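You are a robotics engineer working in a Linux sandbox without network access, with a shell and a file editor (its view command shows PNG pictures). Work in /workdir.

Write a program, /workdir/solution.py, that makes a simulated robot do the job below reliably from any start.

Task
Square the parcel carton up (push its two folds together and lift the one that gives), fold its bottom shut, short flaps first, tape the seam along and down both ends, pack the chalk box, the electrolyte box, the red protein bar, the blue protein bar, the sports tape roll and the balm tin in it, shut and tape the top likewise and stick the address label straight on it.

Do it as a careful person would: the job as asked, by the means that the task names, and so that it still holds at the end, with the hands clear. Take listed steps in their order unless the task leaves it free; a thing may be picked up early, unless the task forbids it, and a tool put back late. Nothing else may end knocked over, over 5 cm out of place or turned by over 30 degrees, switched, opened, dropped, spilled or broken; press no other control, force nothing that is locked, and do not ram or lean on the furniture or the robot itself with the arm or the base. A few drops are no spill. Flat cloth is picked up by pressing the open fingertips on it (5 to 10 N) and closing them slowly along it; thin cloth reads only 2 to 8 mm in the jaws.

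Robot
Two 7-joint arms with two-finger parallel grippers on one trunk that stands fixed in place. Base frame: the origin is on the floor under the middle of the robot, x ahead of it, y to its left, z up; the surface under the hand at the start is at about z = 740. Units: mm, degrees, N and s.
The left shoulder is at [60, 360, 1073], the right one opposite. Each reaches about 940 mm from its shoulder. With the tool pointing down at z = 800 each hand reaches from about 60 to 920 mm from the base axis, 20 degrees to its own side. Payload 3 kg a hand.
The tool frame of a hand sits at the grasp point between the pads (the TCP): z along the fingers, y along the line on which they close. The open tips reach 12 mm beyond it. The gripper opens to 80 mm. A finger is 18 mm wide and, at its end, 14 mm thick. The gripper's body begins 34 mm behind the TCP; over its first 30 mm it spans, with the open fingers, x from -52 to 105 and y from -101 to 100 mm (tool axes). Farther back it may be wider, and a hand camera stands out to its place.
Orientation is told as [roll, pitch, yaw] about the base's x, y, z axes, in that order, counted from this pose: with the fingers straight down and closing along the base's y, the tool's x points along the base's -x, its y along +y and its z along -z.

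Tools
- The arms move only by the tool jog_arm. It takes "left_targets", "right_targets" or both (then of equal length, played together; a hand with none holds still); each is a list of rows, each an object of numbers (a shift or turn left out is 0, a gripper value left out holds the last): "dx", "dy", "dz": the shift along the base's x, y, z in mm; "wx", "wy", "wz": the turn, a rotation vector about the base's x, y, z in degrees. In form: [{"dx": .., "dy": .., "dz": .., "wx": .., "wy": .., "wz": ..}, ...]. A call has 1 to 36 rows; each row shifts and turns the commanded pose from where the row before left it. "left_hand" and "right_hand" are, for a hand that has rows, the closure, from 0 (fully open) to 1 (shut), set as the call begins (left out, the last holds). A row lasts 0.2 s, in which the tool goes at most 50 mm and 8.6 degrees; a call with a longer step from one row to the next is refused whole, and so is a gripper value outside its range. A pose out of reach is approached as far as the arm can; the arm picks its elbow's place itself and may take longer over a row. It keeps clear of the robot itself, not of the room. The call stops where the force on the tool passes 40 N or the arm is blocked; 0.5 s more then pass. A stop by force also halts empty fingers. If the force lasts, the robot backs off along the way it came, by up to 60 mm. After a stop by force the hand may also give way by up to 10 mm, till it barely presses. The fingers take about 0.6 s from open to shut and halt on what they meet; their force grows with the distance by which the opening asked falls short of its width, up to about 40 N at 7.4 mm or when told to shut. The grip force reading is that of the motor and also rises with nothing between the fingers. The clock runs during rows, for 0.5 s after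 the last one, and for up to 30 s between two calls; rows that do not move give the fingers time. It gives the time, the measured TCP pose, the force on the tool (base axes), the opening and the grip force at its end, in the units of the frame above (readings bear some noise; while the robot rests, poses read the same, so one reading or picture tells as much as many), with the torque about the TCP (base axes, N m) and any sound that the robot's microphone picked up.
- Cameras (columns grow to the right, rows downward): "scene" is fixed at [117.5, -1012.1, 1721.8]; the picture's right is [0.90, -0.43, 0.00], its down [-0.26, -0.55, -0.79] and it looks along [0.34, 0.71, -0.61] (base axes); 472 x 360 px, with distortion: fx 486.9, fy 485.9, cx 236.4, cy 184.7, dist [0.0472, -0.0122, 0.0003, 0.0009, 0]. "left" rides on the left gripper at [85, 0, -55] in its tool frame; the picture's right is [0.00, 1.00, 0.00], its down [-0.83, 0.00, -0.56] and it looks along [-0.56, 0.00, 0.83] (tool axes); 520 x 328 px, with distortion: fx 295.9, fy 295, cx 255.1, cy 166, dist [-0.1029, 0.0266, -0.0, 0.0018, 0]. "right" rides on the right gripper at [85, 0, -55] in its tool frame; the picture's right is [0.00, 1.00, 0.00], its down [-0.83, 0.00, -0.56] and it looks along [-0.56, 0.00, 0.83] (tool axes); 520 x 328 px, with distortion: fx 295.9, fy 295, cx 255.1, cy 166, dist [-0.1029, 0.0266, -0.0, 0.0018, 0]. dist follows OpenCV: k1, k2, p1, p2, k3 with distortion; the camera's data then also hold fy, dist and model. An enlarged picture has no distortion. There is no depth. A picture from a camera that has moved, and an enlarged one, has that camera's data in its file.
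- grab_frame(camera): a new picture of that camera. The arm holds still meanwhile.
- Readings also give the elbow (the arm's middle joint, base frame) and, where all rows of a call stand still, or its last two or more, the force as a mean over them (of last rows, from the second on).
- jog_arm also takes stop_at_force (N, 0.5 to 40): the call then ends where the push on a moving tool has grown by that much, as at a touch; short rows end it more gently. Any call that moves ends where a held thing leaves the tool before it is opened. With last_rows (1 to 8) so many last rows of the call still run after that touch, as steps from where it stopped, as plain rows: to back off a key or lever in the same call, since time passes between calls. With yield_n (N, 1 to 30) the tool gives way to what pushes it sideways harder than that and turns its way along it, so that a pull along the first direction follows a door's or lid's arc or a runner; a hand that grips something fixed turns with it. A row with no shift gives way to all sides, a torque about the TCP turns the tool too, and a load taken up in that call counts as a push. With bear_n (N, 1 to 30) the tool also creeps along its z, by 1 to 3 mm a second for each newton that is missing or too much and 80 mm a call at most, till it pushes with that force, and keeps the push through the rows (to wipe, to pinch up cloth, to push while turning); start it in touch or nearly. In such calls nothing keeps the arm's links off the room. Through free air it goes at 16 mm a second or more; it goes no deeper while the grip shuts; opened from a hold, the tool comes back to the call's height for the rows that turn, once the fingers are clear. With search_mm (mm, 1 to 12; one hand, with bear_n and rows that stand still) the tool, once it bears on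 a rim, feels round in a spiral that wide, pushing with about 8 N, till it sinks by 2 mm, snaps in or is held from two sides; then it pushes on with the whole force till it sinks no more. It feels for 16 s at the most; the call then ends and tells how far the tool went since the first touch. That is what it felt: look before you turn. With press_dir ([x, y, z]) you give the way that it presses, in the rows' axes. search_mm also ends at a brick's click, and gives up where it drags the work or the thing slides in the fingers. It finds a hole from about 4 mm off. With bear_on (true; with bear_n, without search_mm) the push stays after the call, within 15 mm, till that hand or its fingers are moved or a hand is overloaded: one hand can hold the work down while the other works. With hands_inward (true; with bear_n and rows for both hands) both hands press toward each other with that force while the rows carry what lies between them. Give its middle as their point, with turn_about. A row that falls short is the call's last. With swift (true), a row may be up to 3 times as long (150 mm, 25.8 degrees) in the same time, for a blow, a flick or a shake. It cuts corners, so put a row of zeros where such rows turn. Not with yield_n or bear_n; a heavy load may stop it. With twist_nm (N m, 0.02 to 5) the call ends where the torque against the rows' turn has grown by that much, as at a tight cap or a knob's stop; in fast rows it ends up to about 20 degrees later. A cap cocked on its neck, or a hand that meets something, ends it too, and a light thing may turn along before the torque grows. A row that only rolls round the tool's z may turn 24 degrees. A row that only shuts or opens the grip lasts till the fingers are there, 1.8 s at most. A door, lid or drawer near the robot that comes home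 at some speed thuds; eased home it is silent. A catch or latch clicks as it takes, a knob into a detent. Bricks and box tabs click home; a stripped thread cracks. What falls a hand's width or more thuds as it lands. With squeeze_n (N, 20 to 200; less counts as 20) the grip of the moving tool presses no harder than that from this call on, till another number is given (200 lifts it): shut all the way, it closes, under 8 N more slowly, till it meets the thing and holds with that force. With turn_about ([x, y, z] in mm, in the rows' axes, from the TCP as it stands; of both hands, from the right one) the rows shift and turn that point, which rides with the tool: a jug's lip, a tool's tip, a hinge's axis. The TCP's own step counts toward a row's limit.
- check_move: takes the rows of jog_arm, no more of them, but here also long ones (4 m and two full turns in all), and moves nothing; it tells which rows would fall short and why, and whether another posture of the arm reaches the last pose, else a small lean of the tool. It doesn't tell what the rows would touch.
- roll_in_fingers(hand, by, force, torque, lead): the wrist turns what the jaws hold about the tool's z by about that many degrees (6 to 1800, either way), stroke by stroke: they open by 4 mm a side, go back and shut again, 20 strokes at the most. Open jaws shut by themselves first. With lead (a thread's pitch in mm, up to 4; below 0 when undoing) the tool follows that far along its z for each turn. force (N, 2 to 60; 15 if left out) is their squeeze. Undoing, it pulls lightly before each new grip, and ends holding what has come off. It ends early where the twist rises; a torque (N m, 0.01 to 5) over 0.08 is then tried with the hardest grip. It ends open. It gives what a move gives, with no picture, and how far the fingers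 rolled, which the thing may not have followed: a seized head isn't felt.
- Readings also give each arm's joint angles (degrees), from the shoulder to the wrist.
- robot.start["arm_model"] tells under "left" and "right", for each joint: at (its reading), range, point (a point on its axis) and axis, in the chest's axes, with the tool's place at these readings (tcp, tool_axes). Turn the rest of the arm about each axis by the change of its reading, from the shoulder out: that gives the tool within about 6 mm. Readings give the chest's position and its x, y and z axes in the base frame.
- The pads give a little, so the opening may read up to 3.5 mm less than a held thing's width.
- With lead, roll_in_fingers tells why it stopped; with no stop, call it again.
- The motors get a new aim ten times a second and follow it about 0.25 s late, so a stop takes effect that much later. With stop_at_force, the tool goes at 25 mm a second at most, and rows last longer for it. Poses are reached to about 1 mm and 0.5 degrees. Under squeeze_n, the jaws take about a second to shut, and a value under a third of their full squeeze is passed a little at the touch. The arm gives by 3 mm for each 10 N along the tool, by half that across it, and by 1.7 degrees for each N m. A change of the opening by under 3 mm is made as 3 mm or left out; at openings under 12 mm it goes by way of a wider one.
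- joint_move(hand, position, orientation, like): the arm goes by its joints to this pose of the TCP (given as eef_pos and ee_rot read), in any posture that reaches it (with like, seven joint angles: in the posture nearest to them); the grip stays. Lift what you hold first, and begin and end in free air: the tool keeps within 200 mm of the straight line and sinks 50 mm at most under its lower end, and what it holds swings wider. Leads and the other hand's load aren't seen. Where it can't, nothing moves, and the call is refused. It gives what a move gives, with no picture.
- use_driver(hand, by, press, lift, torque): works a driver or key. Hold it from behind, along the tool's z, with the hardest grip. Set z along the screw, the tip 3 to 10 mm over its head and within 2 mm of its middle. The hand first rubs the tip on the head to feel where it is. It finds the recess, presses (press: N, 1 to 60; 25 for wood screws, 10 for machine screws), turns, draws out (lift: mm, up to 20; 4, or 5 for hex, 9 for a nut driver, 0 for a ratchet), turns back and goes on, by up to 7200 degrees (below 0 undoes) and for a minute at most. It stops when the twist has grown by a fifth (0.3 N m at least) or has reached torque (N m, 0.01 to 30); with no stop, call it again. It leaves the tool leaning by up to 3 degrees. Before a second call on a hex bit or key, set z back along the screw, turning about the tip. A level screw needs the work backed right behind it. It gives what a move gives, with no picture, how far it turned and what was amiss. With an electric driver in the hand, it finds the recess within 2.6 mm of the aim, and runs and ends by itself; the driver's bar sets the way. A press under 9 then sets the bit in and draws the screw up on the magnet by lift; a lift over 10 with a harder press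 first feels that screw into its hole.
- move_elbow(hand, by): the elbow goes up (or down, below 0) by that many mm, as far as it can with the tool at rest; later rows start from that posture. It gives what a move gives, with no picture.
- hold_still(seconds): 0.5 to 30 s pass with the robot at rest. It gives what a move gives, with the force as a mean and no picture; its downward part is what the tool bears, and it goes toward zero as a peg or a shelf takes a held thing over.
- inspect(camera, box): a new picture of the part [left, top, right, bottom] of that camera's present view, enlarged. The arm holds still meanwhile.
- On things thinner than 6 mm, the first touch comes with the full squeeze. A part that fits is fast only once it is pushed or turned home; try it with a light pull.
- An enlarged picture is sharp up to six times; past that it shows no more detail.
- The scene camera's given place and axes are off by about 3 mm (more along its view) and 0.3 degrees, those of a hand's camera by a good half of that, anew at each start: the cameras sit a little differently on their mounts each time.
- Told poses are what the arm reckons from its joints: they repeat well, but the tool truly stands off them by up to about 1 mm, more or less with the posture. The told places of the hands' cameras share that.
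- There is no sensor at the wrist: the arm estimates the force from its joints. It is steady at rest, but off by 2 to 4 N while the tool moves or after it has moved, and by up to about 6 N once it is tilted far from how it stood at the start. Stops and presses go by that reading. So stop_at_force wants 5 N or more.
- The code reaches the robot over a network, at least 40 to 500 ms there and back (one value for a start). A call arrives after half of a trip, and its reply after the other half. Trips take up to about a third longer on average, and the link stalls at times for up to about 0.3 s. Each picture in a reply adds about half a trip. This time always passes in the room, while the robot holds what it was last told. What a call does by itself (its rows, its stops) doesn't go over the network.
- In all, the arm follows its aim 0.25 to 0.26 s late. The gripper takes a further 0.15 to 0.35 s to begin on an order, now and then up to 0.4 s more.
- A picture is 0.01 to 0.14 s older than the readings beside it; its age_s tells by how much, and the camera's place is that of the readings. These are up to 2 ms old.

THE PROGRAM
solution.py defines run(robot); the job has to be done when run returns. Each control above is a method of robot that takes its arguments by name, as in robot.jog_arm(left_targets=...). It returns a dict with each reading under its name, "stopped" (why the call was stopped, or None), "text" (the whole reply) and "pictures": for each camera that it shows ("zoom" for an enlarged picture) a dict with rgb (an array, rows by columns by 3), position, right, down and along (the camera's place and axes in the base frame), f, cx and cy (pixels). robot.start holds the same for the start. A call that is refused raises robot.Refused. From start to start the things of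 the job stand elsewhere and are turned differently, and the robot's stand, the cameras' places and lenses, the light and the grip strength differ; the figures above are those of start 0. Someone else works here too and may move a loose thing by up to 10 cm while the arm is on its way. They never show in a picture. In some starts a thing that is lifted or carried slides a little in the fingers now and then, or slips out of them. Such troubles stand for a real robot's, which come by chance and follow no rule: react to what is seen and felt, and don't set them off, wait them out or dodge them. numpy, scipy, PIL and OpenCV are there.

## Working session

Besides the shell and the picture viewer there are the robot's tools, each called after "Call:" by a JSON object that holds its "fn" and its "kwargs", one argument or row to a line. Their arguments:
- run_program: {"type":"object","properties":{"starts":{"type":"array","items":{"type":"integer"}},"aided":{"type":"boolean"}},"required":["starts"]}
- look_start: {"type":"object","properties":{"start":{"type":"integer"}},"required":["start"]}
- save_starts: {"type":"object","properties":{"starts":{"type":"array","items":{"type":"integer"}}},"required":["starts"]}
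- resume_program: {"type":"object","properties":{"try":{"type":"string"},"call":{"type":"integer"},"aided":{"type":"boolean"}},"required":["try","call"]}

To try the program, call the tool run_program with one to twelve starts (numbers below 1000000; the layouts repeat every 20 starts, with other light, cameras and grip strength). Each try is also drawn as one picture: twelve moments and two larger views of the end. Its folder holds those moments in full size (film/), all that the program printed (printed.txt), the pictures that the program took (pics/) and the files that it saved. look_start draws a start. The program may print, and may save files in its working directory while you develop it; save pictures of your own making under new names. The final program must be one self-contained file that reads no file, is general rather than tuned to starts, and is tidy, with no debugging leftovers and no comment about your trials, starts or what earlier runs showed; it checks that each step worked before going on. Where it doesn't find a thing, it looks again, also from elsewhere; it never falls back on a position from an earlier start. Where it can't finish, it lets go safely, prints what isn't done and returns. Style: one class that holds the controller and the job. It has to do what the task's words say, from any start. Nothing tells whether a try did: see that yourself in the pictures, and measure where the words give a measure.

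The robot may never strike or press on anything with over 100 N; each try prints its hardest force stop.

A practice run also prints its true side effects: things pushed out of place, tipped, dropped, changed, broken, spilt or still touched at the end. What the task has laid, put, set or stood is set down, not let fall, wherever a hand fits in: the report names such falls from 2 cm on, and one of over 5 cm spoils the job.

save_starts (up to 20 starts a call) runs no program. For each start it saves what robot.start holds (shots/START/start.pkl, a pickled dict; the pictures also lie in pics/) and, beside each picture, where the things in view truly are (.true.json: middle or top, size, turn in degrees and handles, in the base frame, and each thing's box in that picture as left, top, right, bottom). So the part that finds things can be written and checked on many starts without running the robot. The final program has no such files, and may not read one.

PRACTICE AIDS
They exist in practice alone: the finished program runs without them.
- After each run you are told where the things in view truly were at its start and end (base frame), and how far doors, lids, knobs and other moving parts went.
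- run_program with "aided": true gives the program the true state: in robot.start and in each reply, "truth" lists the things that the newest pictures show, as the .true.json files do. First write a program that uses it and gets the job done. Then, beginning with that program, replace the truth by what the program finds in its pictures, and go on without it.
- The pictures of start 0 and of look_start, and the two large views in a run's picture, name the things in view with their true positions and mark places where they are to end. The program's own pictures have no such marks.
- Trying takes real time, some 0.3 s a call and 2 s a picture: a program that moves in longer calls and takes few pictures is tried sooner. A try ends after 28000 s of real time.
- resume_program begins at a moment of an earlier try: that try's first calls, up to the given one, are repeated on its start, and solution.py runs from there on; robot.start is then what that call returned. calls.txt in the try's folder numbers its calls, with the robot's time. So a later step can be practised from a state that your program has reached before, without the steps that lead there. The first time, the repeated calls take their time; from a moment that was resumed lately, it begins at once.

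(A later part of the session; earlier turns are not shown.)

```bash
cd /workdir && cat src/b_arm.py src/c_see.py
```

```text
# ---- the arms: each function works on many postures at once ----

def hull(opening):
    """Points on the outside of a hand, in the tool's axes."""
    return np.vstack([block(18, opening, 12, 12), block(18, opening + 28, 12, 12), block(20, opening + 50, -20, -20),
                      *[block(50, width, -100, -37) for width in (204, 140, 70)], block(26, 36, -80, -44, (-39, 0)),
                      block(25, 25, -77, -53, (92, 0)), block(40, 176, -150, -150)[:4],
                      disc(100, -150, -150)[:18:2], disc(140, -230, -230)[:18:2]])


def wrist(pose, base):
    """Points round the underside of the wrist, which stands off from the tool's axis toward the base and inward."""
    toward = frame(pose[1][:, 2], (base - pose[0]) * (1, 1, 0))[:, 1]
    inward = unit(np.cross(Z, toward)) * np.sign(base[1])
    ring = pose[0] - 207 * pose[1][:, 2] + 88 * toward + disc(115, -55, -55)[:18:2]
    return np.vstack([ring, ring + 68 * inward])


def read_arm(model, chest):
    low, high = np.radians(model["range"]).T
    low[3] = max(low[3], 0.4)       # the robot does not stretch an arm any farther
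    return Arm(np.radians(model["at"]), low, high, np.array(model["point"]) + chest,
               np.array([unit(a) for a in model["axis"]]), np.array(model["tcp"]) + chest,
               Rotation.from_matrix(np.array(model["tool_axes"]).T).as_matrix())


def forward(arm, q):
    """The TCP, the tool's axes, and a point on and the direction of each joint's axis."""
    R, shift = np.tile(np.eye(3), (len(q), 1, 1)), np.zeros((len(q), 3))
    points, axes = [], []
    for k in range(7):
        points.append(R @ arm.points[k] + shift)
        axes.append(R @ arm.axes[k])
        turn = Rotation.from_rotvec(np.outer(q[:, k] - arm.at[k], arm.axes[k])).as_matrix()
        shift = shift + np.einsum("nij,nj->ni", R, arm.points[k] - turn @ arm.points[k])
        R = R @ turn
    return R @ arm.tcp + shift, R @ arm.tool, np.stack(points, 1), np.stack(axes, 1)


def skeleton(arm, q):
    """Points about 55 mm under the arm's skin: six by the base, four on the upper arm, then on to the hand."""
    tcp, R, points, axes = forward(arm, q)
    back, across = R[:, :, 2], R[:, :, 1]
    inward = -axes[:, 5] * np.sign(arm.points[0, 1])
    forearm = axes[:, 4] * np.sign(arm.axes[4] @ (arm.points[4] - arm.points[3]))
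    knots = [points[:, 0] - 300 * Z, points[:, 0], points[:, 3], points[:, 4] - 260 * forearm,
             points[:, 4] + 68 * inward, points[:, 4], tcp - 240 * back,
             *[tcp - 70 * back + k * across for k in (0, 55, -55)]]
    shoulder = [points[:, 0] + k * axes[:, 1] for k in (-88, 88)]
    return np.stack(shoulder + [a + (b - a) * k for a, b in zip(knots, knots[1:]) for k in (0.25, 0.5, 0.75, 1)], 1)


def solve(arm, pose, q, rounds, gap):
    """Postures near q for the pose, and the room they leave to the joint limits, to the arm itself and by gap()."""
    for k in range(rounds + 1):
        tcp, R, points, axes = forward(arm, q)
        miss = np.hstack([(pose[0] - tcp) / 300, Rotation.from_matrix(pose[1] @ R.transpose(0, 2, 1)).as_rotvec()])
        if k == rounds:
            break
        J = np.concatenate([np.cross(axes, tcp[:, None] - points) / 300, axes], 2).transpose(0, 2, 1)
        inverse = J.transpose(0, 2, 1) @ np.linalg.inv(J @ J.transpose(0, 2, 1) + 1e-3 * np.eye(6))
        dq = (inverse @ miss[..., None])[..., 0]
        if k < rounds - 3:
            away = np.exp((arm.low - q) / 0.3) - np.exp((q - arm.high) / 0.3)
            dq += 0.1 * ((np.eye(7) - inverse @ J) @ away[..., None])[..., 0]
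        dq *= np.minimum(1, 0.4 / np.maximum(1e-9, abs(dq).max(1)))[:, None]
        q = np.clip(q + dq, arm.low, arm.high)
    room = np.degrees(np.minimum(q - arm.low, arm.high - q)).min(1)
    room -= np.maximum(0, 300 * np.linalg.norm(miss, axis=1) - 2)
    own = skeleton(arm, q)
    folded = np.linalg.norm(own[:, 17:, None] - own[:, None, :6], axis=3).min((1, 2))
    elbow_up = points[:, 3, 2] - points[:, 0, 2]
    return q, np.min([room, gap(own[:, 10:]) / 2, (folded - 120) / 2, elbow_up / 2], axis=0)


def best_posture(arm, path, near, gap, keep):
    """The room that the best posture leaves along a path, and that posture at its first pose.

    With keep, only postures of the same kind as near are tried.
    """
    seeds = np.random.default_rng(0).uniform(0.6 * arm.low, 0.6 * arm.high, (24, 7))
    seeds[:, :3] = seeds[:, :3] * 0.6 + vec(0, 0.5, 0)
    if keep:
        seeds = near + 0.2 * seeds[:8]
    first, room = solve(arm, path[0], np.vstack([near, seeds]), 30, gap)
    if not keep:    # a wrist that is stuck at one end of its range may do better from the other
        first[:, 6] = np.where(first[:, 6] > arm.high[6] - 0.05, arm.low[6] + 0.3, first[:, 6])
        first, room = solve(arm, path[0], first, 15, gap)
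    q = first
    for a, b in zip(path, path[1:]):
        for pose in blend(a, b, between(a, b, 80, 20)):
            q, now = solve(arm, pose, q, 6, gap)
            room = np.minimum(room, now)
    best = np.argmax(np.minimum(room, 35) - 2 * abs(first - near)[:, :5].sum(1) - 20 * (first[:, 1] < -0.8))
    return room[best], first[best]


# ---- seeing ----

TINTS = {   # log(red / green) and log(blue / green), once the camera's cast is taken out
    "table": [(-0.22, 0.115), (-0.29, 0.14)],
    "grey": [(0, 0)],
    "card": [(0.19, -0.275), (0.25, -0.4)],
    "red": [(0.3, 0), (0.6, 0), (1, -0.05)],
    "green": [(-0.25, -0.2), (-0.5, -0.35), (-0.8, -0.6)],
    "blue": [(-0.25, 0.3), (-0.45, 0.48), (-0.75, 0.58)],
    "purple": [(0.2, 0.3), (0.28, 0.6)],
    "yellow": [(0.12, -0.6), (0.17, -0.9), (0.2, -1.4)],
    "orange": [(0.35, -0.6), (0.42, -0.85)],
    "white": [], "black": [], "hidden": []}
COLOURS = list(TINTS)
FINGER = [block(25, 21, -12, 13, (0, 7)), np.vstack([block(25, 18, -12, 0, (0, 10)), block(28, 28, -40, -25, (0, 18))])]


def tints(picture):
    """A picture's lens, and the tint and the lightness of each pixel once it is freed of distortion."""
    K = np.array([[picture["f"], 0, picture["cx"]], [0, picture["fy"], picture["cy"]], [0, 0, 1]])
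    rgb = cv2.undistort(picture["rgb"], K, np.array(picture["dist"]))
    logs = np.log(cv2.GaussianBlur(rgb.astype(np.float32), (0, 0), 0.9) + 4)
    return K, logs[..., ::2] - logs[..., 1:2], logs[..., 1]


def rise(profile):
    """Where a profile rises most steeply."""
    slope = np.gradient(profile)
    around = np.argmax(slope[3:-3]) + np.arange(7)
    return np.average(around, weights=slope[around].clip(0) ** 2 + 1e-9)


def calibrate(pictures):
    """A hand camera's colour cast, the table's lightness in it, and how far it sits off its given place.

    The pictures show the table, which is their coldest colour, and the wide open fingers with their dark tips.
    """
    lenses, tint, light = map(np.array, zip(*map(tints, pictures)))
    warmth = tint[..., 0] - tint[..., 1]
    table = abs(warmth - np.percentile(warmth, 20)) < 0.1
    (f, _, cx), (_, _, cy) = lenses[0][:2]
    mean = np.exp(light).mean(0)

    def span(centre, a, b):
        return slice(int(centre + f * a), int(centre + f * b))

    rows, left, right = span(cy, 0.23, 0.345), span(cx, -0.44, -0.31), span(cx, 0.31, 0.45)
    top = rows.start + np.mean([rise(-mean[rows, span(cx, a, a + 0.05)].mean(1)) for a in (-0.5, 0.45)])
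    profile = mean[span(top, 0.065, 0.1)].mean(0)
    left, right = left.start + rise(profile[left]), right.start + rise(-profile[right])
    depth = 75.8 * f / (right - left)
    off = vec((cx - (left + right) / 2) * depth / f, 26.9 - (top - cy) * (depth - 3) / f, 100 - depth)
    return np.median(tint[table], axis=0) - TINTS["table"][0], np.median(light[table]), off * (abs(off).max() < 6)


def sort_colours(picture, calibration, hand, opening):
    """A view: the picture of a hand at a pose, with each pixel sorted under one of the colours."""
    cast, lightness, off = calibration
    K, tint, light = tints(picture)
    kinds, samples = zip(*[(k, t) for k, name in enumerate(COLOURS) for t in TINTS[name]])
    colour = np.array(kinds, np.uint8)[((tint[:, :, None] - cast - samples) ** 2).sum(3).argmin(2)]
    grey = colour == COLOURS.index("grey")
    colour[grey & (light > lightness + 0.3)] = COLOURS.index("white")
    dark = light + tint[..., 0].clip(0) < lightness - 1.5
    colour[dark | grey & (light < lightness - 0.6)] = COLOURS.index("black")
    axes = np.array([picture["right"], picture["down"], picture["along"]])
    view = View(colour, tint[..., 0] - tint[..., 1], picture["position"] + off @ axes, K @ axes)
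    for side in (1, -1):
        for part in FINGER:
            outline = project(view, hand[0] + ((part + Y * opening / 2) * (1, side, 1)) @ hand[1].T)
            cv2.fillConvexPoly(colour, cv2.convexHull(outline.astype(np.int32)), COLOURS.index("hidden"))
    return view


def carried(view, now, then):
    """A hand's view, as if the hand and what it holds were still at an earlier pose."""
    turn = then[1] @ now[1].T
    return view._replace(eye=then[0] + turn @ (view.eye - now[0]), lens=view.lens @ turn.T)


def project(view, points):
    p = (points - view.eye) @ view.lens.T
    return p[..., :2] / np.maximum(p[..., 2:], 5)


def ground(view, pixels, height):
    """Where the rays of these pixels meet the level at a height over the table."""
    rays = np.c_[pixels, np.ones(len(pixels))] @ np.linalg.inv(view.lens).T
    return view.eye + rays * (TABLE + height - view.eye[2]) / np.minimum(rays[:, 2:], -0.05)


def sight_line(view, pose):
    """The lowest points of the line from the middle of a pose to a view's eye."""
    foot = vec(*pose[:2], TABLE + 8)
    return foot + np.outer(range(0, 50, 8), (view.eye - foot) / (view.eye - foot)[2])


def shows(view, *colours):
    return np.isin(view.colour, [COLOURS.index(c) for c in colours])


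def patches(view, colours, height, least, most):
    """The places, at a height, of the largest patches in these colours whose area in square mm lies in a range."""
    mask = cv2.morphologyEx(shows(view, *colours).astype(np.uint8), cv2.MORPH_OPEN, np.ones((3, 3)))
    stats, middles = cv2.connectedComponentsWithStats(mask)[2:]
    places = ground(view, middles[1:], height)
    areas = stats[1:, 4] * abs(np.cross(*[ground(view, middles[1:] + d, height) - places for d in np.eye(2)])[:, 2])
    return [places[k] for k in np.argsort(-areas) if least < areas[k] < most][:8]


def silhouette(view, parts, pose):
    """A window of a view around convex parts at a pose, and how far they cover each pixel in it, up to 255."""
    outlines = [project(view, placed(part, pose)) for part in parts]
    points, size = np.vstack(outlines), view.colour.shape[::-1]
    low = np.clip(points.min(0) - 8, 0, np.subtract(size, 1)).astype(int)
    high = np.clip(points.max(0) + 9, low + 1, size).astype(int)
    cover = np.zeros((high - low)[::-1], np.uint8)
    for outline in outlines:
        cv2.fillConvexPoly(cover, cv2.convexHull(((outline - low) * 16).astype(np.int32)), 255, cv2.LINE_AA, 4)
    return np.s_[low[1]:high[1], low[0]:high[0]], cover


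def share(view, parts, pose, *colours):
    """How much of what is seen of convex parts at a pose shows these colours."""
    window, cover = silhouette(view, parts, pose)
    seen = (cover > 127) & ~shows(view, "hidden")[window]
    return shows(view, *colours)[window][seen].sum() / (seen.sum() + 20)


def taped(view, stations, pose):
    """How much warmer the carton's colour is on the seam's line than beside it, at (along, height) stations."""
    points = [[(along, across, height) for across in (-58, -46, -12, -6, 6, 12, 46, 58)] for along, height in stations]
    warmth = cv2.remap(view.warmth, project(view, placed(points, pose)).astype(np.float32), None, cv2.INTER_LINEAR)
    return warmth[:, 2:6].mean(1) - warmth[:, [0, 1, 6, 7]].mean(1)


def fit(views, thing, guess, rigid=False):
    """Moves a thing's silhouette from a guess to where it covers its colours best.

    Gives the quality of the match, up to 1, and the pose; what follows the yaw in it are the shape's arguments,
    which a rigid fit leaves as they are.
    """
    values = np.array([thing.weights[c] for c in COLOURS], np.float32)
    evidence = [cv2.GaussianBlur(values[view.colour], (0, 0), 1) for view in views]

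    def cost(free):
        pose = np.r_[free, guess[len(free):]]
        parts = thing.shape(*pose[3:])
        found = [silhouette(view, parts, pose) for view in views]
        return abs(pose - guess).sum() - sum((e[w] * cover).sum() for e, (w, cover) in zip(evidence, found)) / 255

    free = vec(*guess[:3 if rigid else None])
    for size in (12, -6, 3, -1.5):
        simplex = free + size * np.vstack([0 * free, np.eye(len(free))])
        free = minimize(cost, free, method="Nelder-Mead",
                        options=dict(initial_simplex=simplex, xatol=abs(size) / 12, fatol=np.inf)).x
    pose = np.r_[free, guess[len(free):]]
    right = wrong = 0
    for view, e in zip(views, evidence):
        window, cover = silhouette(view, thing.shape(*pose[3:]), pose)
        inside = cover > 127
        ring = (cv2.dilate(cover, np.ones((15, 15))) > 127) & (cv2.dilate(cover, np.ones((3, 3))) < 128)
        right += e[window][inside].clip(0).sum()
        wrong += -e[window][inside].clip(None, 0).sum() + e[window][ring].clip(0).sum()
    return right / (right + wrong + 40), pose


def search(view, thing):
    """All matches of a thing in a view, as fit gives them; a small thing must be in full view and lie on the table."""
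    matches = []
    for place in patches(view, *thing.patch):
        for start in thing.starts:
            quality, pose = fit([view], thing, np.r_[place[:2] + start[:2], start[2:]])
            if thing.ground:
                points = project(view, placed(np.vstack(thing.shape()), pose))
                whole = points.min() > 0 and (points < view.colour.shape[::-1]).all()
                window, cover = silhouette(view, thing.shape(), pose)
                hidden, floor = shows(view, "hidden")[window], shows(view, "table", "card")[window]
                beside = (cover < 128) & ~hidden
                quality *= whole * (hidden[cover > 127].sum() < 0.2 * (cover > 127).sum())
                quality *= min(1, floor[beside].sum() / (beside.sum() + 1) / thing.ground)
            for part, *colours in thing.marks:
                quality *= min(1, 2 * share(view, [part], pose, *colours))
            matches.append((quality, pose))
    return matches


def table_corners(views):
    """The near right and the far left corner of the table, as far as views show it within reach."""
    grid = np.moveaxis(np.mgrid[250:1050:10, -700:700:10, TABLE:TABLE + 1][..., 0], 0, -1)
    bare = np.zeros(grid.shape[:2], np.uint8)
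    for view in views:
        mask = cv2.morphologyEx(shows(view, "table").astype(np.uint8), cv2.MORPH_OPEN, np.ones((7, 7)))
        bare |= cv2.remap(mask, project(view, grid).astype(np.float32), None, cv2.INTER_NEAREST)
    labels, stats = cv2.connectedComponentsWithStats(bare, connectivity=4)[1:3]
    return np.percentile(grid[labels == 1 + np.argmax(stats[1:, 4]), :2], [1, 99], axis=0)


# ---- the things ----

ON_LEGS, UPRIGHT = 189, 105         # the height of the carton's upper hinges: on its open top flaps, or on its bottom
GUN_GRIP = vec(-45, -17.5, 29)      # in the gun's axes: x toward the roller, y toward the blade's side
GUN_ROLLER = vec(141.5, -50.5, 29)
GUN_TOOL = rot(Y, -24) @ np.diag([1.0, -1.0, -1.0])
GUN_HULL = np.vstack([disc(116, 0, 58, (35, 8.5))[::3], block(26, 26, 0, 56, GUN_ROLLER[:2]),
                      [(-155, -17, 12), (-100, -17, 12), (90, -20, 0)]])
GUN_HAND = GUN_GRIP + hull(50) @ GUN_TOOL.T
BRACE_POSTURE = (-30, 42, 65, 105, -3, 68, -116)
TAPE_POSTURE = (-86, 58, 98, 131, -112, 16, 70)
PARK_POSTURE = (10, -38, -4, 135, 6, 78, -64)

# The items go on two piles, one on each side of the seam: floor is the height that one lies at, middle and reach
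# are how far its middle and the TCP are off the seam, and tilt is how far the fingers lean toward the near wall.
ITEMS = {
    "chalk box": Item(70, 50, 34, "white", 1, 4, 46, 23, -3),
    "electrolyte box": Item(82, 46, 26, "green", -1, 4, 38, 38, 12),
    "red protein bar": Item(90, 32, 19, "red", -1, 30, 36, 37, 12),
    "blue protein bar": Item(90, 32, 19, "blue", -1, 49, 36, 37, 12),
    "sports tape roll": Item(52, 52, 25, "purple", 1, 38, 40, 36, 10),
    "balm tin": Item(52, 52, 22, "yellow", 1, 63, 40, 38, 12)}


def weights(rest, **given):
    """How much each colour speaks for a thing."""
    return {**dict.fromkeys(COLOURS, rest), "table": -1, "hidden": 0, **given}


def tube(slant, height):
    """The four walls of the carton, sheared to a slant and standing on end."""
    corners = [121.5 * i * X + 87.5 * j * level(slant) for i, j in ((1, 1), (1, -1), (-1, -1), (-1, 1))]
    return [np.array([a, b, a + Z * height, b + Z * height]) for a, b in zip(corners, corners[1:] + corners[:1])]


def lying_tube(slant):
    return [wall[:, [0, 2, 1]] + (0, -135.5, 1.5 + 87.5 * sin(slant)) for wall in tube(slant, 271)]


def flap(top, outward, angle):
    """The flap on the side with this heading, folded in by an angle."""
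    reach, width = (121.5, 170) if outward % 180 == 0 else (87, 240)
    out, side = level(outward), level(outward + 90)
    return np.array([out * reach + side * k * width / 2 + Z * (top - 2) + r * (Z * cos(angle) - out * sin(angle))
                     for k in (-1, 1) for r in (0, 85)])


def open_carton(top, *angles):
    """The walls, with the near and the far flap and, if there are four angles, the left and the right one."""
    return [block(246, 177, 0, top - 2)] + [flap(top, *both) for both in zip((90, 270, 0, 180), angles)]


def carton(shape, starts, length, width, height):
    return Thing(shape, weights(-0.2, card=1, orange=0.3, yellow=0), (["card"], height / 2, 15000, 1e6), starts,
                 [(0, 0, length / 2, width / 2, 0, height, 0)], 0, 0.85)


def item(it, on_edge=False):
    round_one = it.length == it.width
    part = disc(it.length, 0, it.height) if round_one else block(it.length, it.width, 0, it.height)
    body = (0, 0, it.length / 2, it.height) if round_one else (it.length / 2, it.width / 2, 0, it.height)
    if on_edge:
        part, body = part[:, [0, 2, 1]] + (0, -it.height / 2, it.width / 2), (it.length / 2, it.height / 2, 0, it.width)
    printed = dict(white=0, grey=int(it.colour == "white"), black=0)
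    return Thing(lambda: [part], weights(-1, **{**printed, it.colour: 1}), ([it.colour], it.height / 2, 300, 12000),
                 [(0, 0, yaw) for yaw in ((0,) if round_one and not on_edge else (0, 60, 120))],
                 [(0, 0, *body, 0)], 0.6, 0.76 if it.colour == "white" else 0.65)


def around(x, y):
    """Guesses for a thing's pose at any yaw, from a patch that lies at this place on it."""
    return [(*-placed((x, y, 0), (0, 0, yaw))[:2], yaw) for yaw in range(0, 360, 45)]


def fallen_gun(handle, bodies, least, *marks):
    x, y, height = handle.mean(0)
    return Thing(lambda: [handle], weights(-1, red=1), (["red"], height, 1000, 9000), around(x, y), bodies, 0.01, least,
                 marks)


FLAT = carton(lambda: [block(410, 101, 0, 9), block(404, 271, 0, 9)], [(0, 0, -90)], 410, 271, 12)
LYING_TUBE = carton(lying_tube, [(0, 0, -90, 45)], 370, 271, 150)
STANDING_TUBE = carton(partial(tube, height=271), [(0, 0, 115, 50), (0, 0, 115, 90)], 330, 180, 271)
ON_ITS_SIDE = carton(lambda: [block(246, 189, 0, 177)], [(0, 0, -70)], 246, 189, 177)
OPEN = {top: carton(partial(open_carton, top), [(0, 0, 115, 0, 0, 0, 0)], 246, 177, top + 84)
        for top in (ON_LEGS, UPRIGHT)}
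HALF_OPEN = {top: thing._replace(starts=[(0, 0, 115, 0, 0)]) for top, thing in OPEN.items()}
SHUT = {top: carton(lambda top=top: [block(246, 177, 0, top)], [(0, 0, 115)], 246, 177, top) for top in OPEN}
BENCH = Thing(None, None, None, [], [(0, -500, 2000, 500, 0, 170, 0)], 0, 0)   # next door, with what stands on it
THINGS = {
    "carton": FLAT,
    "tape gun": Thing(lambda: [disc(75, 53, 54, (35, 8.5)), block(130, 21, 12, 46, (-87, -17.5))],
                      weights(-0.5, red=1), (["red"], 53, 3000, 9000), [(-35, -8, 0)],
                      [(-88, -17.5, 65, 11, 0, 46, 0), (35, 8.5, 0, 0, 55, 56, 0), (135, -42, 8, 8, 12, 55, 0)],
                      0.2, 0.85),
    "label": Thing(lambda: [block(114, 76, 75, 75)], weights(-1, white=1, grey=-0.1), (["white"], 75, 3000, 12000),
                   [(0, 0, 0)], [(26, 0, 59, 60, 0, 75, 0), (0, 0, 57, 38, 0, 75, 0)], 0.05, 0.9),
    "leaflet": Thing(lambda: [np.vstack([block(0, 420, 0, 0, (-96, 0)), block(0, 420, 265, 265)])],
                     weights(0, white=1, card=0.5, orange=0.5), (["white"], 0, 15000, 1e6), [(0, 0, 0)],
                     [(0, 0, 96, 215, 0, 265, 0.36)], 0, 0.92),
    **{name: item(it) for name, it in ITEMS.items()},
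    **dict.fromkeys(["left bench", "right bench"], BENCH)}

OVERTURNED = fallen_gun(
    block(118, 21, 12, 46, (-93, 17.5)), [(x, -y, *size) for x, y, *size in THINGS["tape gun"].bodies], 0.58,
    (block(110, 36, 57, 57, (30, 2)), "grey", "white"), (block(44, 14, 50, 50, (35, -48)), "orange", "red"))
ON_EDGE = fallen_gun(
    block(126, 34, 10, 32, (-88, 0)), [(35, 0, 55, 28, 0, 105, 0), (0, 0, 155, 28, 0, 60, 0)], 0.76,
    (block(70, 36, 90, 90, (35, 0)), "orange"), (block(30, 30, 105, 105, (35, 0)), "orange", "card"))
NOSE_DOWN = fallen_gun(
    block(126, 34, 7, 28, (-88, 0)) @ rot(Y, 50).T + Z * 87,
    [(-68, 0, 25, 28, 0, 200, 0), (25, 0, 118, 28, 0, 125, 0)], 0.76, (block(70, 36, 60, 60, (85, 0)), "orange"))
FORMS = {   # how a thing may lie after a fall; the first is the right way
    "tape gun": [THINGS["tape gun"]._replace(starts=around(35, 8.5) + around(-10, 0), least=0.75),
                 OVERTURNED, ON_EDGE, NOSE_DOWN],
    **{name: [THINGS[name], item(it, True)] for name, it in ITEMS.items()}}
HELD_GUN = THINGS["tape gun"]._replace(shape=lambda sag: [part - Z * sag for part in THINGS["tape gun"].shape()])
STUCK_LABEL = THINGS["label"]._replace(shape=lambda: [block(114, 76, UPRIGHT, UPRIGHT)])

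SURVEY = [((480, 400), (480, -400)), ((760, 380), (740, -80)), ((700, 60), (700, -460))]   # for each hand to look at
LEFT_SHOULDER = vec(60, 360, 1073)
BEST_SITE = vec(520, -20, TABLE)
OUTLINE = np.vstack([block(246, width, 0, 0) for width in (177, 90, 0)] + [block(120, 177, 0, 0)])
WORK_ROOM = np.vstack([   # the outermost places of the carton and of the hands at work on it, in its axes
    block(364, 132, 0, 0), block(310, 166, 0, 0), block(250, 196, 0, 0), block(120, 196, 0, 0),
    *[block(60, width, 42, 42, (-200, 0)) for width in (60, 140, 210)],
    [(-262, -88, 55), (-275, 112, 65), (-387, -95, 111), (-376, -148, 217), (-251, -189, 182), (-175, -189, 160),
     (-124, -189, 207), (48, -206, 113)]])
SEAM = 117                          # the heading of the seam that suits both arms


def grips(name, pose):
    """The ways to take an item at a pose by its narrow sides."""
    it = ITEMS[name]
    ways = [level(pose[2] + turn) for turn in range(0, 360, 180 if it.length > it.width else 30)]
    middle = vec(*pose[:2], TABLE + max(it.height - 4, 17))
    return [(middle - toward * (it.middle - it.reach), lean(toward, it.tilt)) for toward in ways]


def by_the_end(pose, camera_behind):
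    """The grip on the end of the overturned gun's handle."""
    return placed((-135, 17.5, 29), pose), lean(level(pose[2]), 25, camera_behind)


def leeway(name, pose, sites, work=WORK_ROOM, form=OPEN[UPRIGHT]):
    """How far a thing at a pose keeps from the work at each site, and the hand that takes it from the carton there."""
    hand = placed(GUN_HAND, pose)
    if name in ITEMS:
        middle = placed(Z * 20, pose)
        leaning = lean(unit((middle - LEFT_SHOULDER) * (1, 1, 0)), 20)
        hand = np.vstack([placed(disc(190, 60, 60)[:18], pose),
                          *[wrist((middle, tool), LEFT_SHOULDER) for tool in (DOWN, leaning)]])
    hand = hand - sites[:, None] * (1, 1, 0)
    return np.minimum(distance(sites[:, None] + work @ rot(Z, SEAM).T, THINGS[name].bodies, pose).min(1) - 5,
                      distance(hand, form.bodies, (0, 0, SEAM)).min(1) - 5)
```

```bash
cd /workdir && sed -n 1,420p src/d_job.py
```

```text
class Packer:
    """Drives the robot through the job."""

    def __init__(self, robot):
        self.robot = robot
        self.last = robot.start
        chest = np.array(self.last["chest position"], float)
        self.arms = {h: read_arm(self.last["arm_model"][h], chest) for h in HANDS}
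        self.aim = {h: self.pose(h) for h in HANDS}         # where each hand was last told to go
        self.loads = {}                                     # what each hand carries
        self.dropped = set()                                # the items that may have got into the carton
        self.fallen = set()                                 # what has slipped out and has not been seen since
        self.cameras = {}
        self.things = dict(THINGS)
        self.poses = {}                                     # where each thing on the table was seen last
        self.site = BEST_SITE                               # where the carton is worked on
        self.corners = None                                 # of the table
        self.gun_home = None                                # where the gun belongs, while it is away from there
        self.gun_seat = None                                # where it was lifted last
        self.taped = False                                  # whether a strip is laid and has yet to be checked

    def steps(self):
        return [("find the things", self.survey),
                ("make room", self.make_room),
                ("open the carton", self.open_up),
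                ("square it", self.square_up),
                ("fold the bottom shut", partial(self.fold, ON_LEGS)),
                ("tape the bottom", partial(self.seal, ON_LEGS)),
                ("keep the room free", self.make_room),
                ("turn the carton over", self.turn_over),
                *[("pack the " + name, partial(self.pack, name)) for name in ITEMS],
                ("fold the top shut", partial(self.fold, UPRIGHT)),
                ("tape the top", partial(self.seal, UPRIGHT)),
                ("take the label", self.take_label),
                ("stick the label on", self.stick_label),
                ("put the tape gun back", self.return_gun)]

    def run(self):
        steps = self.steps()
        for k, (what, step) in enumerate(steps):
            self.trace("== " + what)
            for last_try in (False, False, False, True):
                try:
                    step()
                    break
                except (Trouble, self.robot.Refused) as why:
                    print(f"Trouble in trying to {what}: {why}")
                    self.trouble()
                    self.get_clear(last_try)
            else:
                return print("Not done: " + ", ".join(what for what, _ in steps[k:]) + ".")
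        print("The parcel is packed, taped and labelled.")

    def get_clear(self, for_good):
        """Draws the hands back and sets their loads down, so that a step can begin anew; the label stays in hand."""
        def unload(hand):
            if self.holds(hand) and (for_good or self.loads[hand].name != "label"):
                self.put_back(hand)

        for clear in (self.back_off, unload, self.park):
            for hand in reversed(HANDS):
                try:
                    clear(hand)
                except (Trouble, self.robot.Refused) as why:
                    print(f"The {hand} hand does not get clear: {why}")

    # ---- moving ----

    def pose(self, hand):
        turn = Rotation.from_euler("xyz", self.last[hand + "_ee_rot"], degrees=True)
        return np.array(self.last[hand + "_eef_pos"], float), turn.as_matrix() @ DOWN

    def opening(self, hand):
        return float(self.last[hand + "_opening"])

    def joints(self, hand):
        return np.radians(self.last[hand + "_joint angles"])

    def move(self, step=45, turn=8, jaws=None, may_stop=False, **options):
        """Takes the hands through lists of poses together; jaws gives openings in mm. Tells why it stopped, if so."""
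        ways = {h: options.pop(h) for h in HANDS if h in options}
        ways = {h: way if isinstance(way, list) else [way] for h, way in ways.items()}
        paths = {h: [self.aim[h]] for h in ways}
        for k in range(max(map(len, ways.values()))):
            goals = {h: way[min(k, len(way) - 1)] for h, way in ways.items()}
            n = max(between(paths[h][-1], goals[h], step, turn) for h in ways)
            for h in ways:
                paths[h] += blend(paths[h][-1], goals[h], n)
        for h, opening in (jaws or {}).items():
            options[h + "_hand"] = float(np.clip(1 - opening / 80, 0, 1))
        for k in range(0, len(next(iter(paths.values()))) - 1, 36):
            for h, path in paths.items():
                options[h + "_targets"] = [self.row(a, b) for a, b in zip(path[k:k + 36], path[k + 1:k + 37])]
            self.last = self.robot.jog_arm(**options)
            short = [line for line in self.last["text"].splitlines() if "out of reach" in line or "would meet" in line]
            why = self.last["stopped"] or "".join(short)
            if why:
                self.aim.update({h: self.pose(h) for h in ways})
                if may_stop:
                    return why
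                raise Trouble(why)
        self.aim.update({h: path[-1] for h, path in paths.items()})
        return None

    @staticmethod
    def row(a, b):
        turn = Rotation.from_matrix(b[1] @ a[1].T).as_rotvec(degrees=True)
        return dict(zip(("dx", "dy", "dz", "wx", "wy", "wz"), map(float, np.r_[b[0] - a[0], turn])))

    def nudge(self, hand, by, **options):
        return self.move(**{hand: shifted(self.aim[hand], by)}, **options)

    def set_jaws(self, hand, opening, rows=4, **options):
        """Opens or shuts the jaws, waits for them and gives their opening."""
        self.move(**{hand: [self.aim[hand]] * rows}, jaws={hand: opening}, **options)
        return self.opening(hand)

    def wait(self, seconds):
        self.last = self.robot.hold_still(seconds=float(seconds))

    def room(self, points, *ignored):
        """How far points keep from the things on the table."""
        gaps = [distance(points, self.things[name].bodies, pose)
                for name, pose in self.poses.items() if name not in ignored]
        return np.min([np.full(points.shape[:-1], 1e3), *gaps], axis=0)

    def hand_room(self, hand, pose, opening, *ignored):
        points = np.vstack([pose[0] + hull(opening) @ pose[1].T, wrist(pose, self.arms[hand].points[0])])
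        return self.room(points, *ignored).min()

    def raised(self, hand, pose, height):
        """A pose that much higher and, where the arm would have to fold tightly, farther from the shoulder."""
        wrist = (pose[0] - 210 * pose[1][:, 2] - self.arms[hand].points[0]) * (1, 1, 0)
        outward = max(0, 360 - np.linalg.norm(wrist)) * np.interp(height, [45, 130], [0, 1])
        return shifted(pose, Z * height + unit(wrist) * outward)

    def other_arm(self, hand):
        other = HANDS[hand == "left"]
        return skeleton(self.arms[other], self.joints(other)[None])[0]

    def plan(self, hand, path, like=None):
        """The room that an arm has along a path, and the posture to begin it in; like asks for one of that kind."""
        def gap(limbs):
            apart = np.linalg.norm(limbs[:, :, None] - other, axis=3).min((1, 2))
            return np.minimum(apart - 120, self.room(limbs[:, :16]).min(1) - 45)

        other = self.other_arm(hand)[slice(None) if like is None else slice(2, 6)]
        near = self.joints(hand) if like is None else np.radians(like)
        return best_posture(self.arms[hand], path, near, gap, like is not None)

    def outline(self, hand):
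        """Points on a hand and on its load, in the tool's axes."""
        return np.vstack([hull(self.opening(hand)), *[self.loads[h].points for h in self.loads if h == hand]])

    def clearance(self, hand, q):
        """How far a hand and its load keep, in each posture, from the things on the table and from the arms."""
        tcp, R = forward(self.arms[hand], q)[:2]
        points = tcp[:, None] + self.outline(hand) @ R.transpose(0, 2, 1)
        limbs = np.vstack([self.other_arm(hand), skeleton(self.arms[hand], q[:1])[0, 2:6]])
        gaps = np.min([points[..., 2] - TABLE - 40, self.room(points), cKDTree(limbs).query(points)[0] - 70], axis=0)
        return np.minimum(gaps.min(1), self.room(skeleton(self.arms[hand], q)[:, 10:26]).min(1) - 50)

    def detour(self, hand, start, goal):
        """Postures that lead from start to goal, with a bulge where the even way would graze something."""
        arm, rng = self.arms[hand], np.random.default_rng(0)
        wanted = min(35, *self.clearance(hand, np.array([start, goal]))) - 5

        def spare(bulges):
            vias = [np.clip(start + (goal - start) * k + bulges, arm.low + 0.1, arm.high - 0.1) for k in (0.2, 0.8)]
            stops = [start + 0 * bulges, *vias, goal + 0 * bulges]
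            q = np.concatenate([np.linspace(a, b, n) for a, b, n in zip(stops, stops[1:], (6, 14, 6))])
            return self.clearance(hand, q.reshape(-1, 7)).reshape(len(q), -1).min(0), np.stack(vias, 1)

        best = np.zeros((1, 7))
        if spare(best)[0][0] > wanted:
            return [goal]
        for spread in (0.3, 0.2, 0.1):
            bulges = np.vstack([best, best + rng.normal(0, spread, (60, 7))])
            room, vias = spare(bulges)
            k = np.argmax(np.minimum(room, wanted) - 15 * np.linalg.norm(bulges, axis=1))
            best = bulges[k:k + 1]
        if room[k] < wanted - 10: self.trace("swing%d" % room[k])
        return [*vias[k], goal]

    def swing(self, hand, path, like=None, jog=False):
        """Goes through free air to the first pose of a path, in a posture that suits the whole path."""
        if not jog and between(self.aim[hand], path[0], 15, 8) > 1:
            room, posture = self.plan(hand, path, like)
            self.planned(hand, room, path)
            for stop in self.detour(hand, self.joints(hand), posture):
                self.turn_joints(hand, stop)
        self.move(**{hand: path[0]})

    def turn_joints(self, hand, goal, halvings=3):
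        """Moves the joints evenly to a posture; a way that the robot finds too curved is taken in parts."""
        tcp, R = forward(self.arms[hand], goal[None])[:2]
        try:
            self.last = self.robot.joint_move(
                hand=hand, position=tcp[0].tolist(), like=np.degrees(goal).tolist(),
                orientation=Rotation.from_matrix(R[0] @ DOWN).as_euler("xyz", degrees=True).tolist())
        except self.robot.Refused as why:
            if not halvings:
                raise Trouble(str(why))
            self.turn_joints(hand, (self.joints(hand) + goal) / 2, halvings - 1)
            return self.turn_joints(hand, goal, halvings - 1)
        self.aim[hand] = self.pose(hand)
        if self.last["stopped"]:
            raise Trouble(self.last["stopped"])

    def park(self, *hands):
        """Takes hands aside, to where they watch the carton."""
        for hand in hands:
            side = 1 if hand == "left" else -1
            self.swing(hand, [viewpoint(self.site + Z * 150, level(-70 * side), 48, 560)], PARK_POSTURE)

    def back_off(self, hand):
        """Draws a hand back and up from where it works; what it does not carry, it lets go."""
        self.aim[hand] = self.pose(hand)
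        self.set_jaws(hand, 0 if hand in self.loads else max(40, self.opening(hand)), may_stop=True)
        if self.aim[hand][0][2] < TABLE + 330:
            self.nudge(hand, -50 * self.aim[hand][1][:, 2] + Z * 10, step=10, may_stop=True)
            self.nudge(hand, Z * 90, step=20, may_stop=True)

    # ---- carrying ----

    def lift(self, hand, name, grip, points, width):
        """Lifts the thing of this width that a hand has gripped; the points outline it in its own axes."""
        seat = self.poses[name]
        self.loads[hand] = Load(name, seat, grip, (placed(points, seat) - grip[0]) @ grip[1], width)
        if not self.holds(hand):
            raise Trouble(f"the {name} is not in the fingers")
        del self.poses[name]
        self.move(**{hand: shifted(grip, Z * 30)}, step=6)
        self.move(**{hand: [self.raised(hand, grip, h) for h in (60, 150)]}, step=20)

    def holds(self, hand):
        """Tells if a hand has a load; one that has slipped out is to be looked for below the hand."""
        if hand in self.loads and abs(self.opening(hand) - self.loads[hand].width) > 6:
            load = self.loads.pop(hand)
            self.poses[load.name] = load.seat + (self.pose(hand)[0] - load.grip[0]) * (1, 1, 0)
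            self.fallen.add(load.name)
        return hand in self.loads

    def release(self, hand, opening):
        self.set_jaws(hand, min(80, opening), squeeze_n=200)
        del self.loads[hand]

    def put_back(self, hand, seat=None):
        """Sets what a hand carries down where it was taken, or else at a pose."""
        load = self.loads[hand]
        seat = load.seat if seat is None else seat
        grip = moved(load.grip, load.seat, seat)
        self.swing(hand, [self.raised(hand, grip, h) for h in (140, 45, 0)])
        self.move(**{hand: [shifted(grip, Z * 60), shifted(grip, Z * 25)]}, step=25)
        self.move(**{hand: shifted(grip, -Z * 2)}, step=3, stop_at_force=12, may_stop=True)
        self.release(hand, load.width + 30)
        self.poses[load.name] = seat
        self.move(**{hand: shifted(grip, Z * 45)}, step=12)
        self.move(**{hand: self.raised(hand, grip, 130)})

    def drag(self, hand, name, touch, shift):
        """Presses a hand's fingertips on a thing, from the pose where they touch it, and slides that over the table."""
        self.swing(hand, [shifted(touch, Z * 60), touch, shifted(touch, shift)])
        self.move(**{hand: shifted(touch, Z * 20)}, step=20)
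        self.move(**{hand: shifted(touch, Z * 4)}, step=4, stop_at_force=14)
        for _ in range(12):
            self.nudge(hand, -Z * 1.2)
            if self.last[hand + "_wrist_force"][2] > 12:
                break
        self.trace("pressed")
        self.nudge(hand, shift, step=5)
        self.trace("slid")
        self.nudge(hand, Z * 50, step=10)
        self.poses[name] = self.poses[name] + shift

    def drag_carton(self, along, height, shift):
        centre, length, _ = self.place("carton")
        tool = lean(length * np.sign(-length[1]), 0)
        self.set_jaws("left", 66)
        self.drag("left", "carton", touching(centre + length * along + Z * height, Z, tool), shift)

    # ---- looking ----

    def snap(self, hand):
        return self.robot.grab_frame(camera=hand)["pictures"][hand]

    def look(self, hand):
        return sort_colours(self.snap(hand), self.cameras[hand], self.pose(hand), self.opening(hand))

    def place(self, name):
        """A thing's middle on the table, the direction of its length, and the direction to the right of that."""
        x, y, yaw = self.poses[name][:3]
        return vec(x, y, TABLE), level(yaw), level(yaw - 90)

    def expect(self, thing, *shape, at=None):
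        """Notes the form that the carton should have now and, if it was moved, its middle and yaw."""
        pose = self.poses["carton"][:3] if at is None else (*at[0][:2], at[1])
        self.things["carton"], self.poses["carton"] = thing, vec(*pose, *shape)

    def sight(self, name, views, rigid=True):
        """Looks for a thing in views, first where it was seen last; notes its pose and tells if it was found."""
        forms = FORMS[name] if name in self.fallen else [self.things[name]]
        tracked = name in self.poses and name not in self.fallen
        nearby = (*fit(views, forms[0], self.poses[name], rigid), forms[0]) if tracked else (0, None, forms[0])
        matches = [nearby] if nearby[0] >= forms[0].least else [
            (quality, pose, form) for form in forms for view in views for quality, pose in search(view, form)
            if self.room(sight_line(view, pose), name).min() > 0]
        self.seen(name, matches + [nearby], views)
        matches = [match for match in matches if match[0] >= match[2].least]
        if name in ITEMS and nearby[0] > 0.55 and self.is_at(name, nearby[1]):     # dim in the hand's shadow
            matches.append(nearby)
        if matches:
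            _, self.poses[name], self.things[name] = max(matches, key=lambda m: m[0] + 0.06 * (m[2] is forms[0]))
            self.fallen.discard(name)
        return bool(matches)

    def find(self, name, *hands, rigid=True):
        """Looks for a thing from where these hands are, and if need be with the last of them from elsewhere."""
        if name not in self.fallen and self.sight(name, [self.look(h) for h in hands], rigid):
            return
        hand = hands[-1]
        side = 1 if hand == "left" else -1
        spots = [self.place(name)[0]] if name in self.poses else []
        for spot in spots + [vec(x, y * side, TABLE) for y in (330, 100, 520, -80) for x in (680, 450, 820)]:
            if self.plan(hand, [overlook(spot)])[0] > 8:
                self.swing(hand, [overlook(spot)])
                if self.sight(name, [self.look(hand)], rigid):
                    return
        raise Trouble(f"the {name} is not to be found")

    def is_at(self, name, pose):
        return abs(self.poses[name] - pose)[:3].max() < 12

    def sightings(self, name, *hands):
        """Gives a thing's place, to go toward, again and again till a look from there shows that it has stayed."""
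        for _ in range(5):
            before = self.poses[name]
            yield self.place(name)
            self.find(name, *hands)
            if self.is_at(name, before):
                yield self.place(name)
                return
        raise Trouble(f"the {name} does not stay in one place")

    def approach(self, hand, name, grasp):
        """Brings a hand close over a thing and gives its grip; begins anew if the thing moves.

        grasp() picks the grip and the poses that are to follow it.
        """
        for trust in (False, True, True):
            for _ in self.sightings(name, hand):
                seat, (grip, *onward) = self.poses[name], grasp()
                self.swing(hand, [self.raised(hand, grip, h) for h in (130, 45, 0)] + onward)
            self.move(**{hand: shifted(grip, Z * 45)}, stop_at_force=14)
            if (self.sight(name, [self.look(hand)]) or trust) and self.is_at(name, seat):
                return moved(grip, seat, self.poses[name])
            self.move(**{hand: self.raised(hand, grip, 130)})
        raise Trouble(f"the {name} does not stay in one place")

    def watch(self):
        """Has both hands stand back and look at the carton; gives the numbers of its shape."""
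        self.park(*HANDS)
        self.find("carton", *HANDS, rigid=False)
        return self.poses["carton"][3:]

    def survey(self):
        """Looks the table over, calibrates the hands' cameras, finds all things and chooses where to work."""
        shots = {h: [] for h in HANDS}
        for spots in SURVEY:
            self.move(**{h: viewpoint(vec(*spot, TABLE), X, np.interp(spot[0], [450, 900], [5, 25]), 560)
                         for h, spot in zip(HANDS, spots)}, jaws=dict(left=80, right=80))
            for h in HANDS:
                shots[h].append((self.snap(h), self.pose(h)))
        self.cameras = {h: calibrate([picture for picture, _ in shots[h]]) for h in HANDS}
        views = [sort_colours(picture, self.cameras[h], pose, 80) for h in HANDS for picture, pose in shots[h]]
        for name in ("carton", "tape gun", "leaflet", "label", *reversed(ITEMS)):
            if not self.sight(name, views) and name != "leaflet":
                self.find(name, "left" if name in ITEMS else "right")
        self.corners = table_corners(views)
        self.poses["right bench"] = vec(0, self.corners[0, 1] - 30, 0)
        self.poses["left bench"] = vec(0, self.corners[1, 1] + 100, 180)
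        self.choose_site()

    # ---- after a fall ----

    def recover(self, hand, name):
        """Finds a thing that has slipped out of a hand and, if it has landed badly, lays it right."""
        for _ in range(4):
            if name in self.fallen:
                self.set_jaws(hand, 80)
                self.find(name, hand)
            if self.things[name].shape not in (THINGS[name].shape, OVERTURNED.shape):
                self.topple(hand, name)
            elif name == "tape gun" and self.gun_access(self.poses[name]) < -4:
                self.free_gun()
            elif self.things[name] is OVERTURNED:
                self.flip_gun()
            else:
                return
            self.fallen.add(name)
        raise Trouble(f"the {name} does not come to lie the right way")

    def topple(self, hand, name):
        """Pinches a thing that stands on its edge by its top, and tilts it as far as the table lets the hand go."""
        def way(side, camera_behind):
            foot = centre + along * ahead + across * side * half + Z * 4
            arc = [(foot + turn @ (Z * (height + 2) - across * side * half), turn @ lean(along, 0, camera_behind))
                   for turn in (rot(along, side * angle) for angle in range(0, 71, 2))]
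            arc = [pose for pose in arc if (pose[0] + hull(2 * half) @ pose[1].T)[:, 2].min() > TABLE + 2.5]
            return [self.raised(hand, arc[0], 130), shifted(arc[0], -Z * 4), *arc[::-4][::-1],
                    shifted(arc[-1], -40 * arc[-1][1][:, 2])]

        def merit(how):
            landing = placed(np.vstack(thing.shape()) * (1, 1, 0.1), self.poses[name]) + across * how[0] * height
            onto_plate = 8 * how[0] * ((thing is NOSE_DOWN) - (thing is ON_EDGE))
            return (min(20, self.plan(hand, way(*how))[0]) + min(10, self.hand_room(hand, way(*how)[-2], 60, name))
                    + min(10, self.room(landing, name).min(), (landing[:, :2] - self.corners[0]).min()) + onto_plate)

        thing = self.things[name]
```

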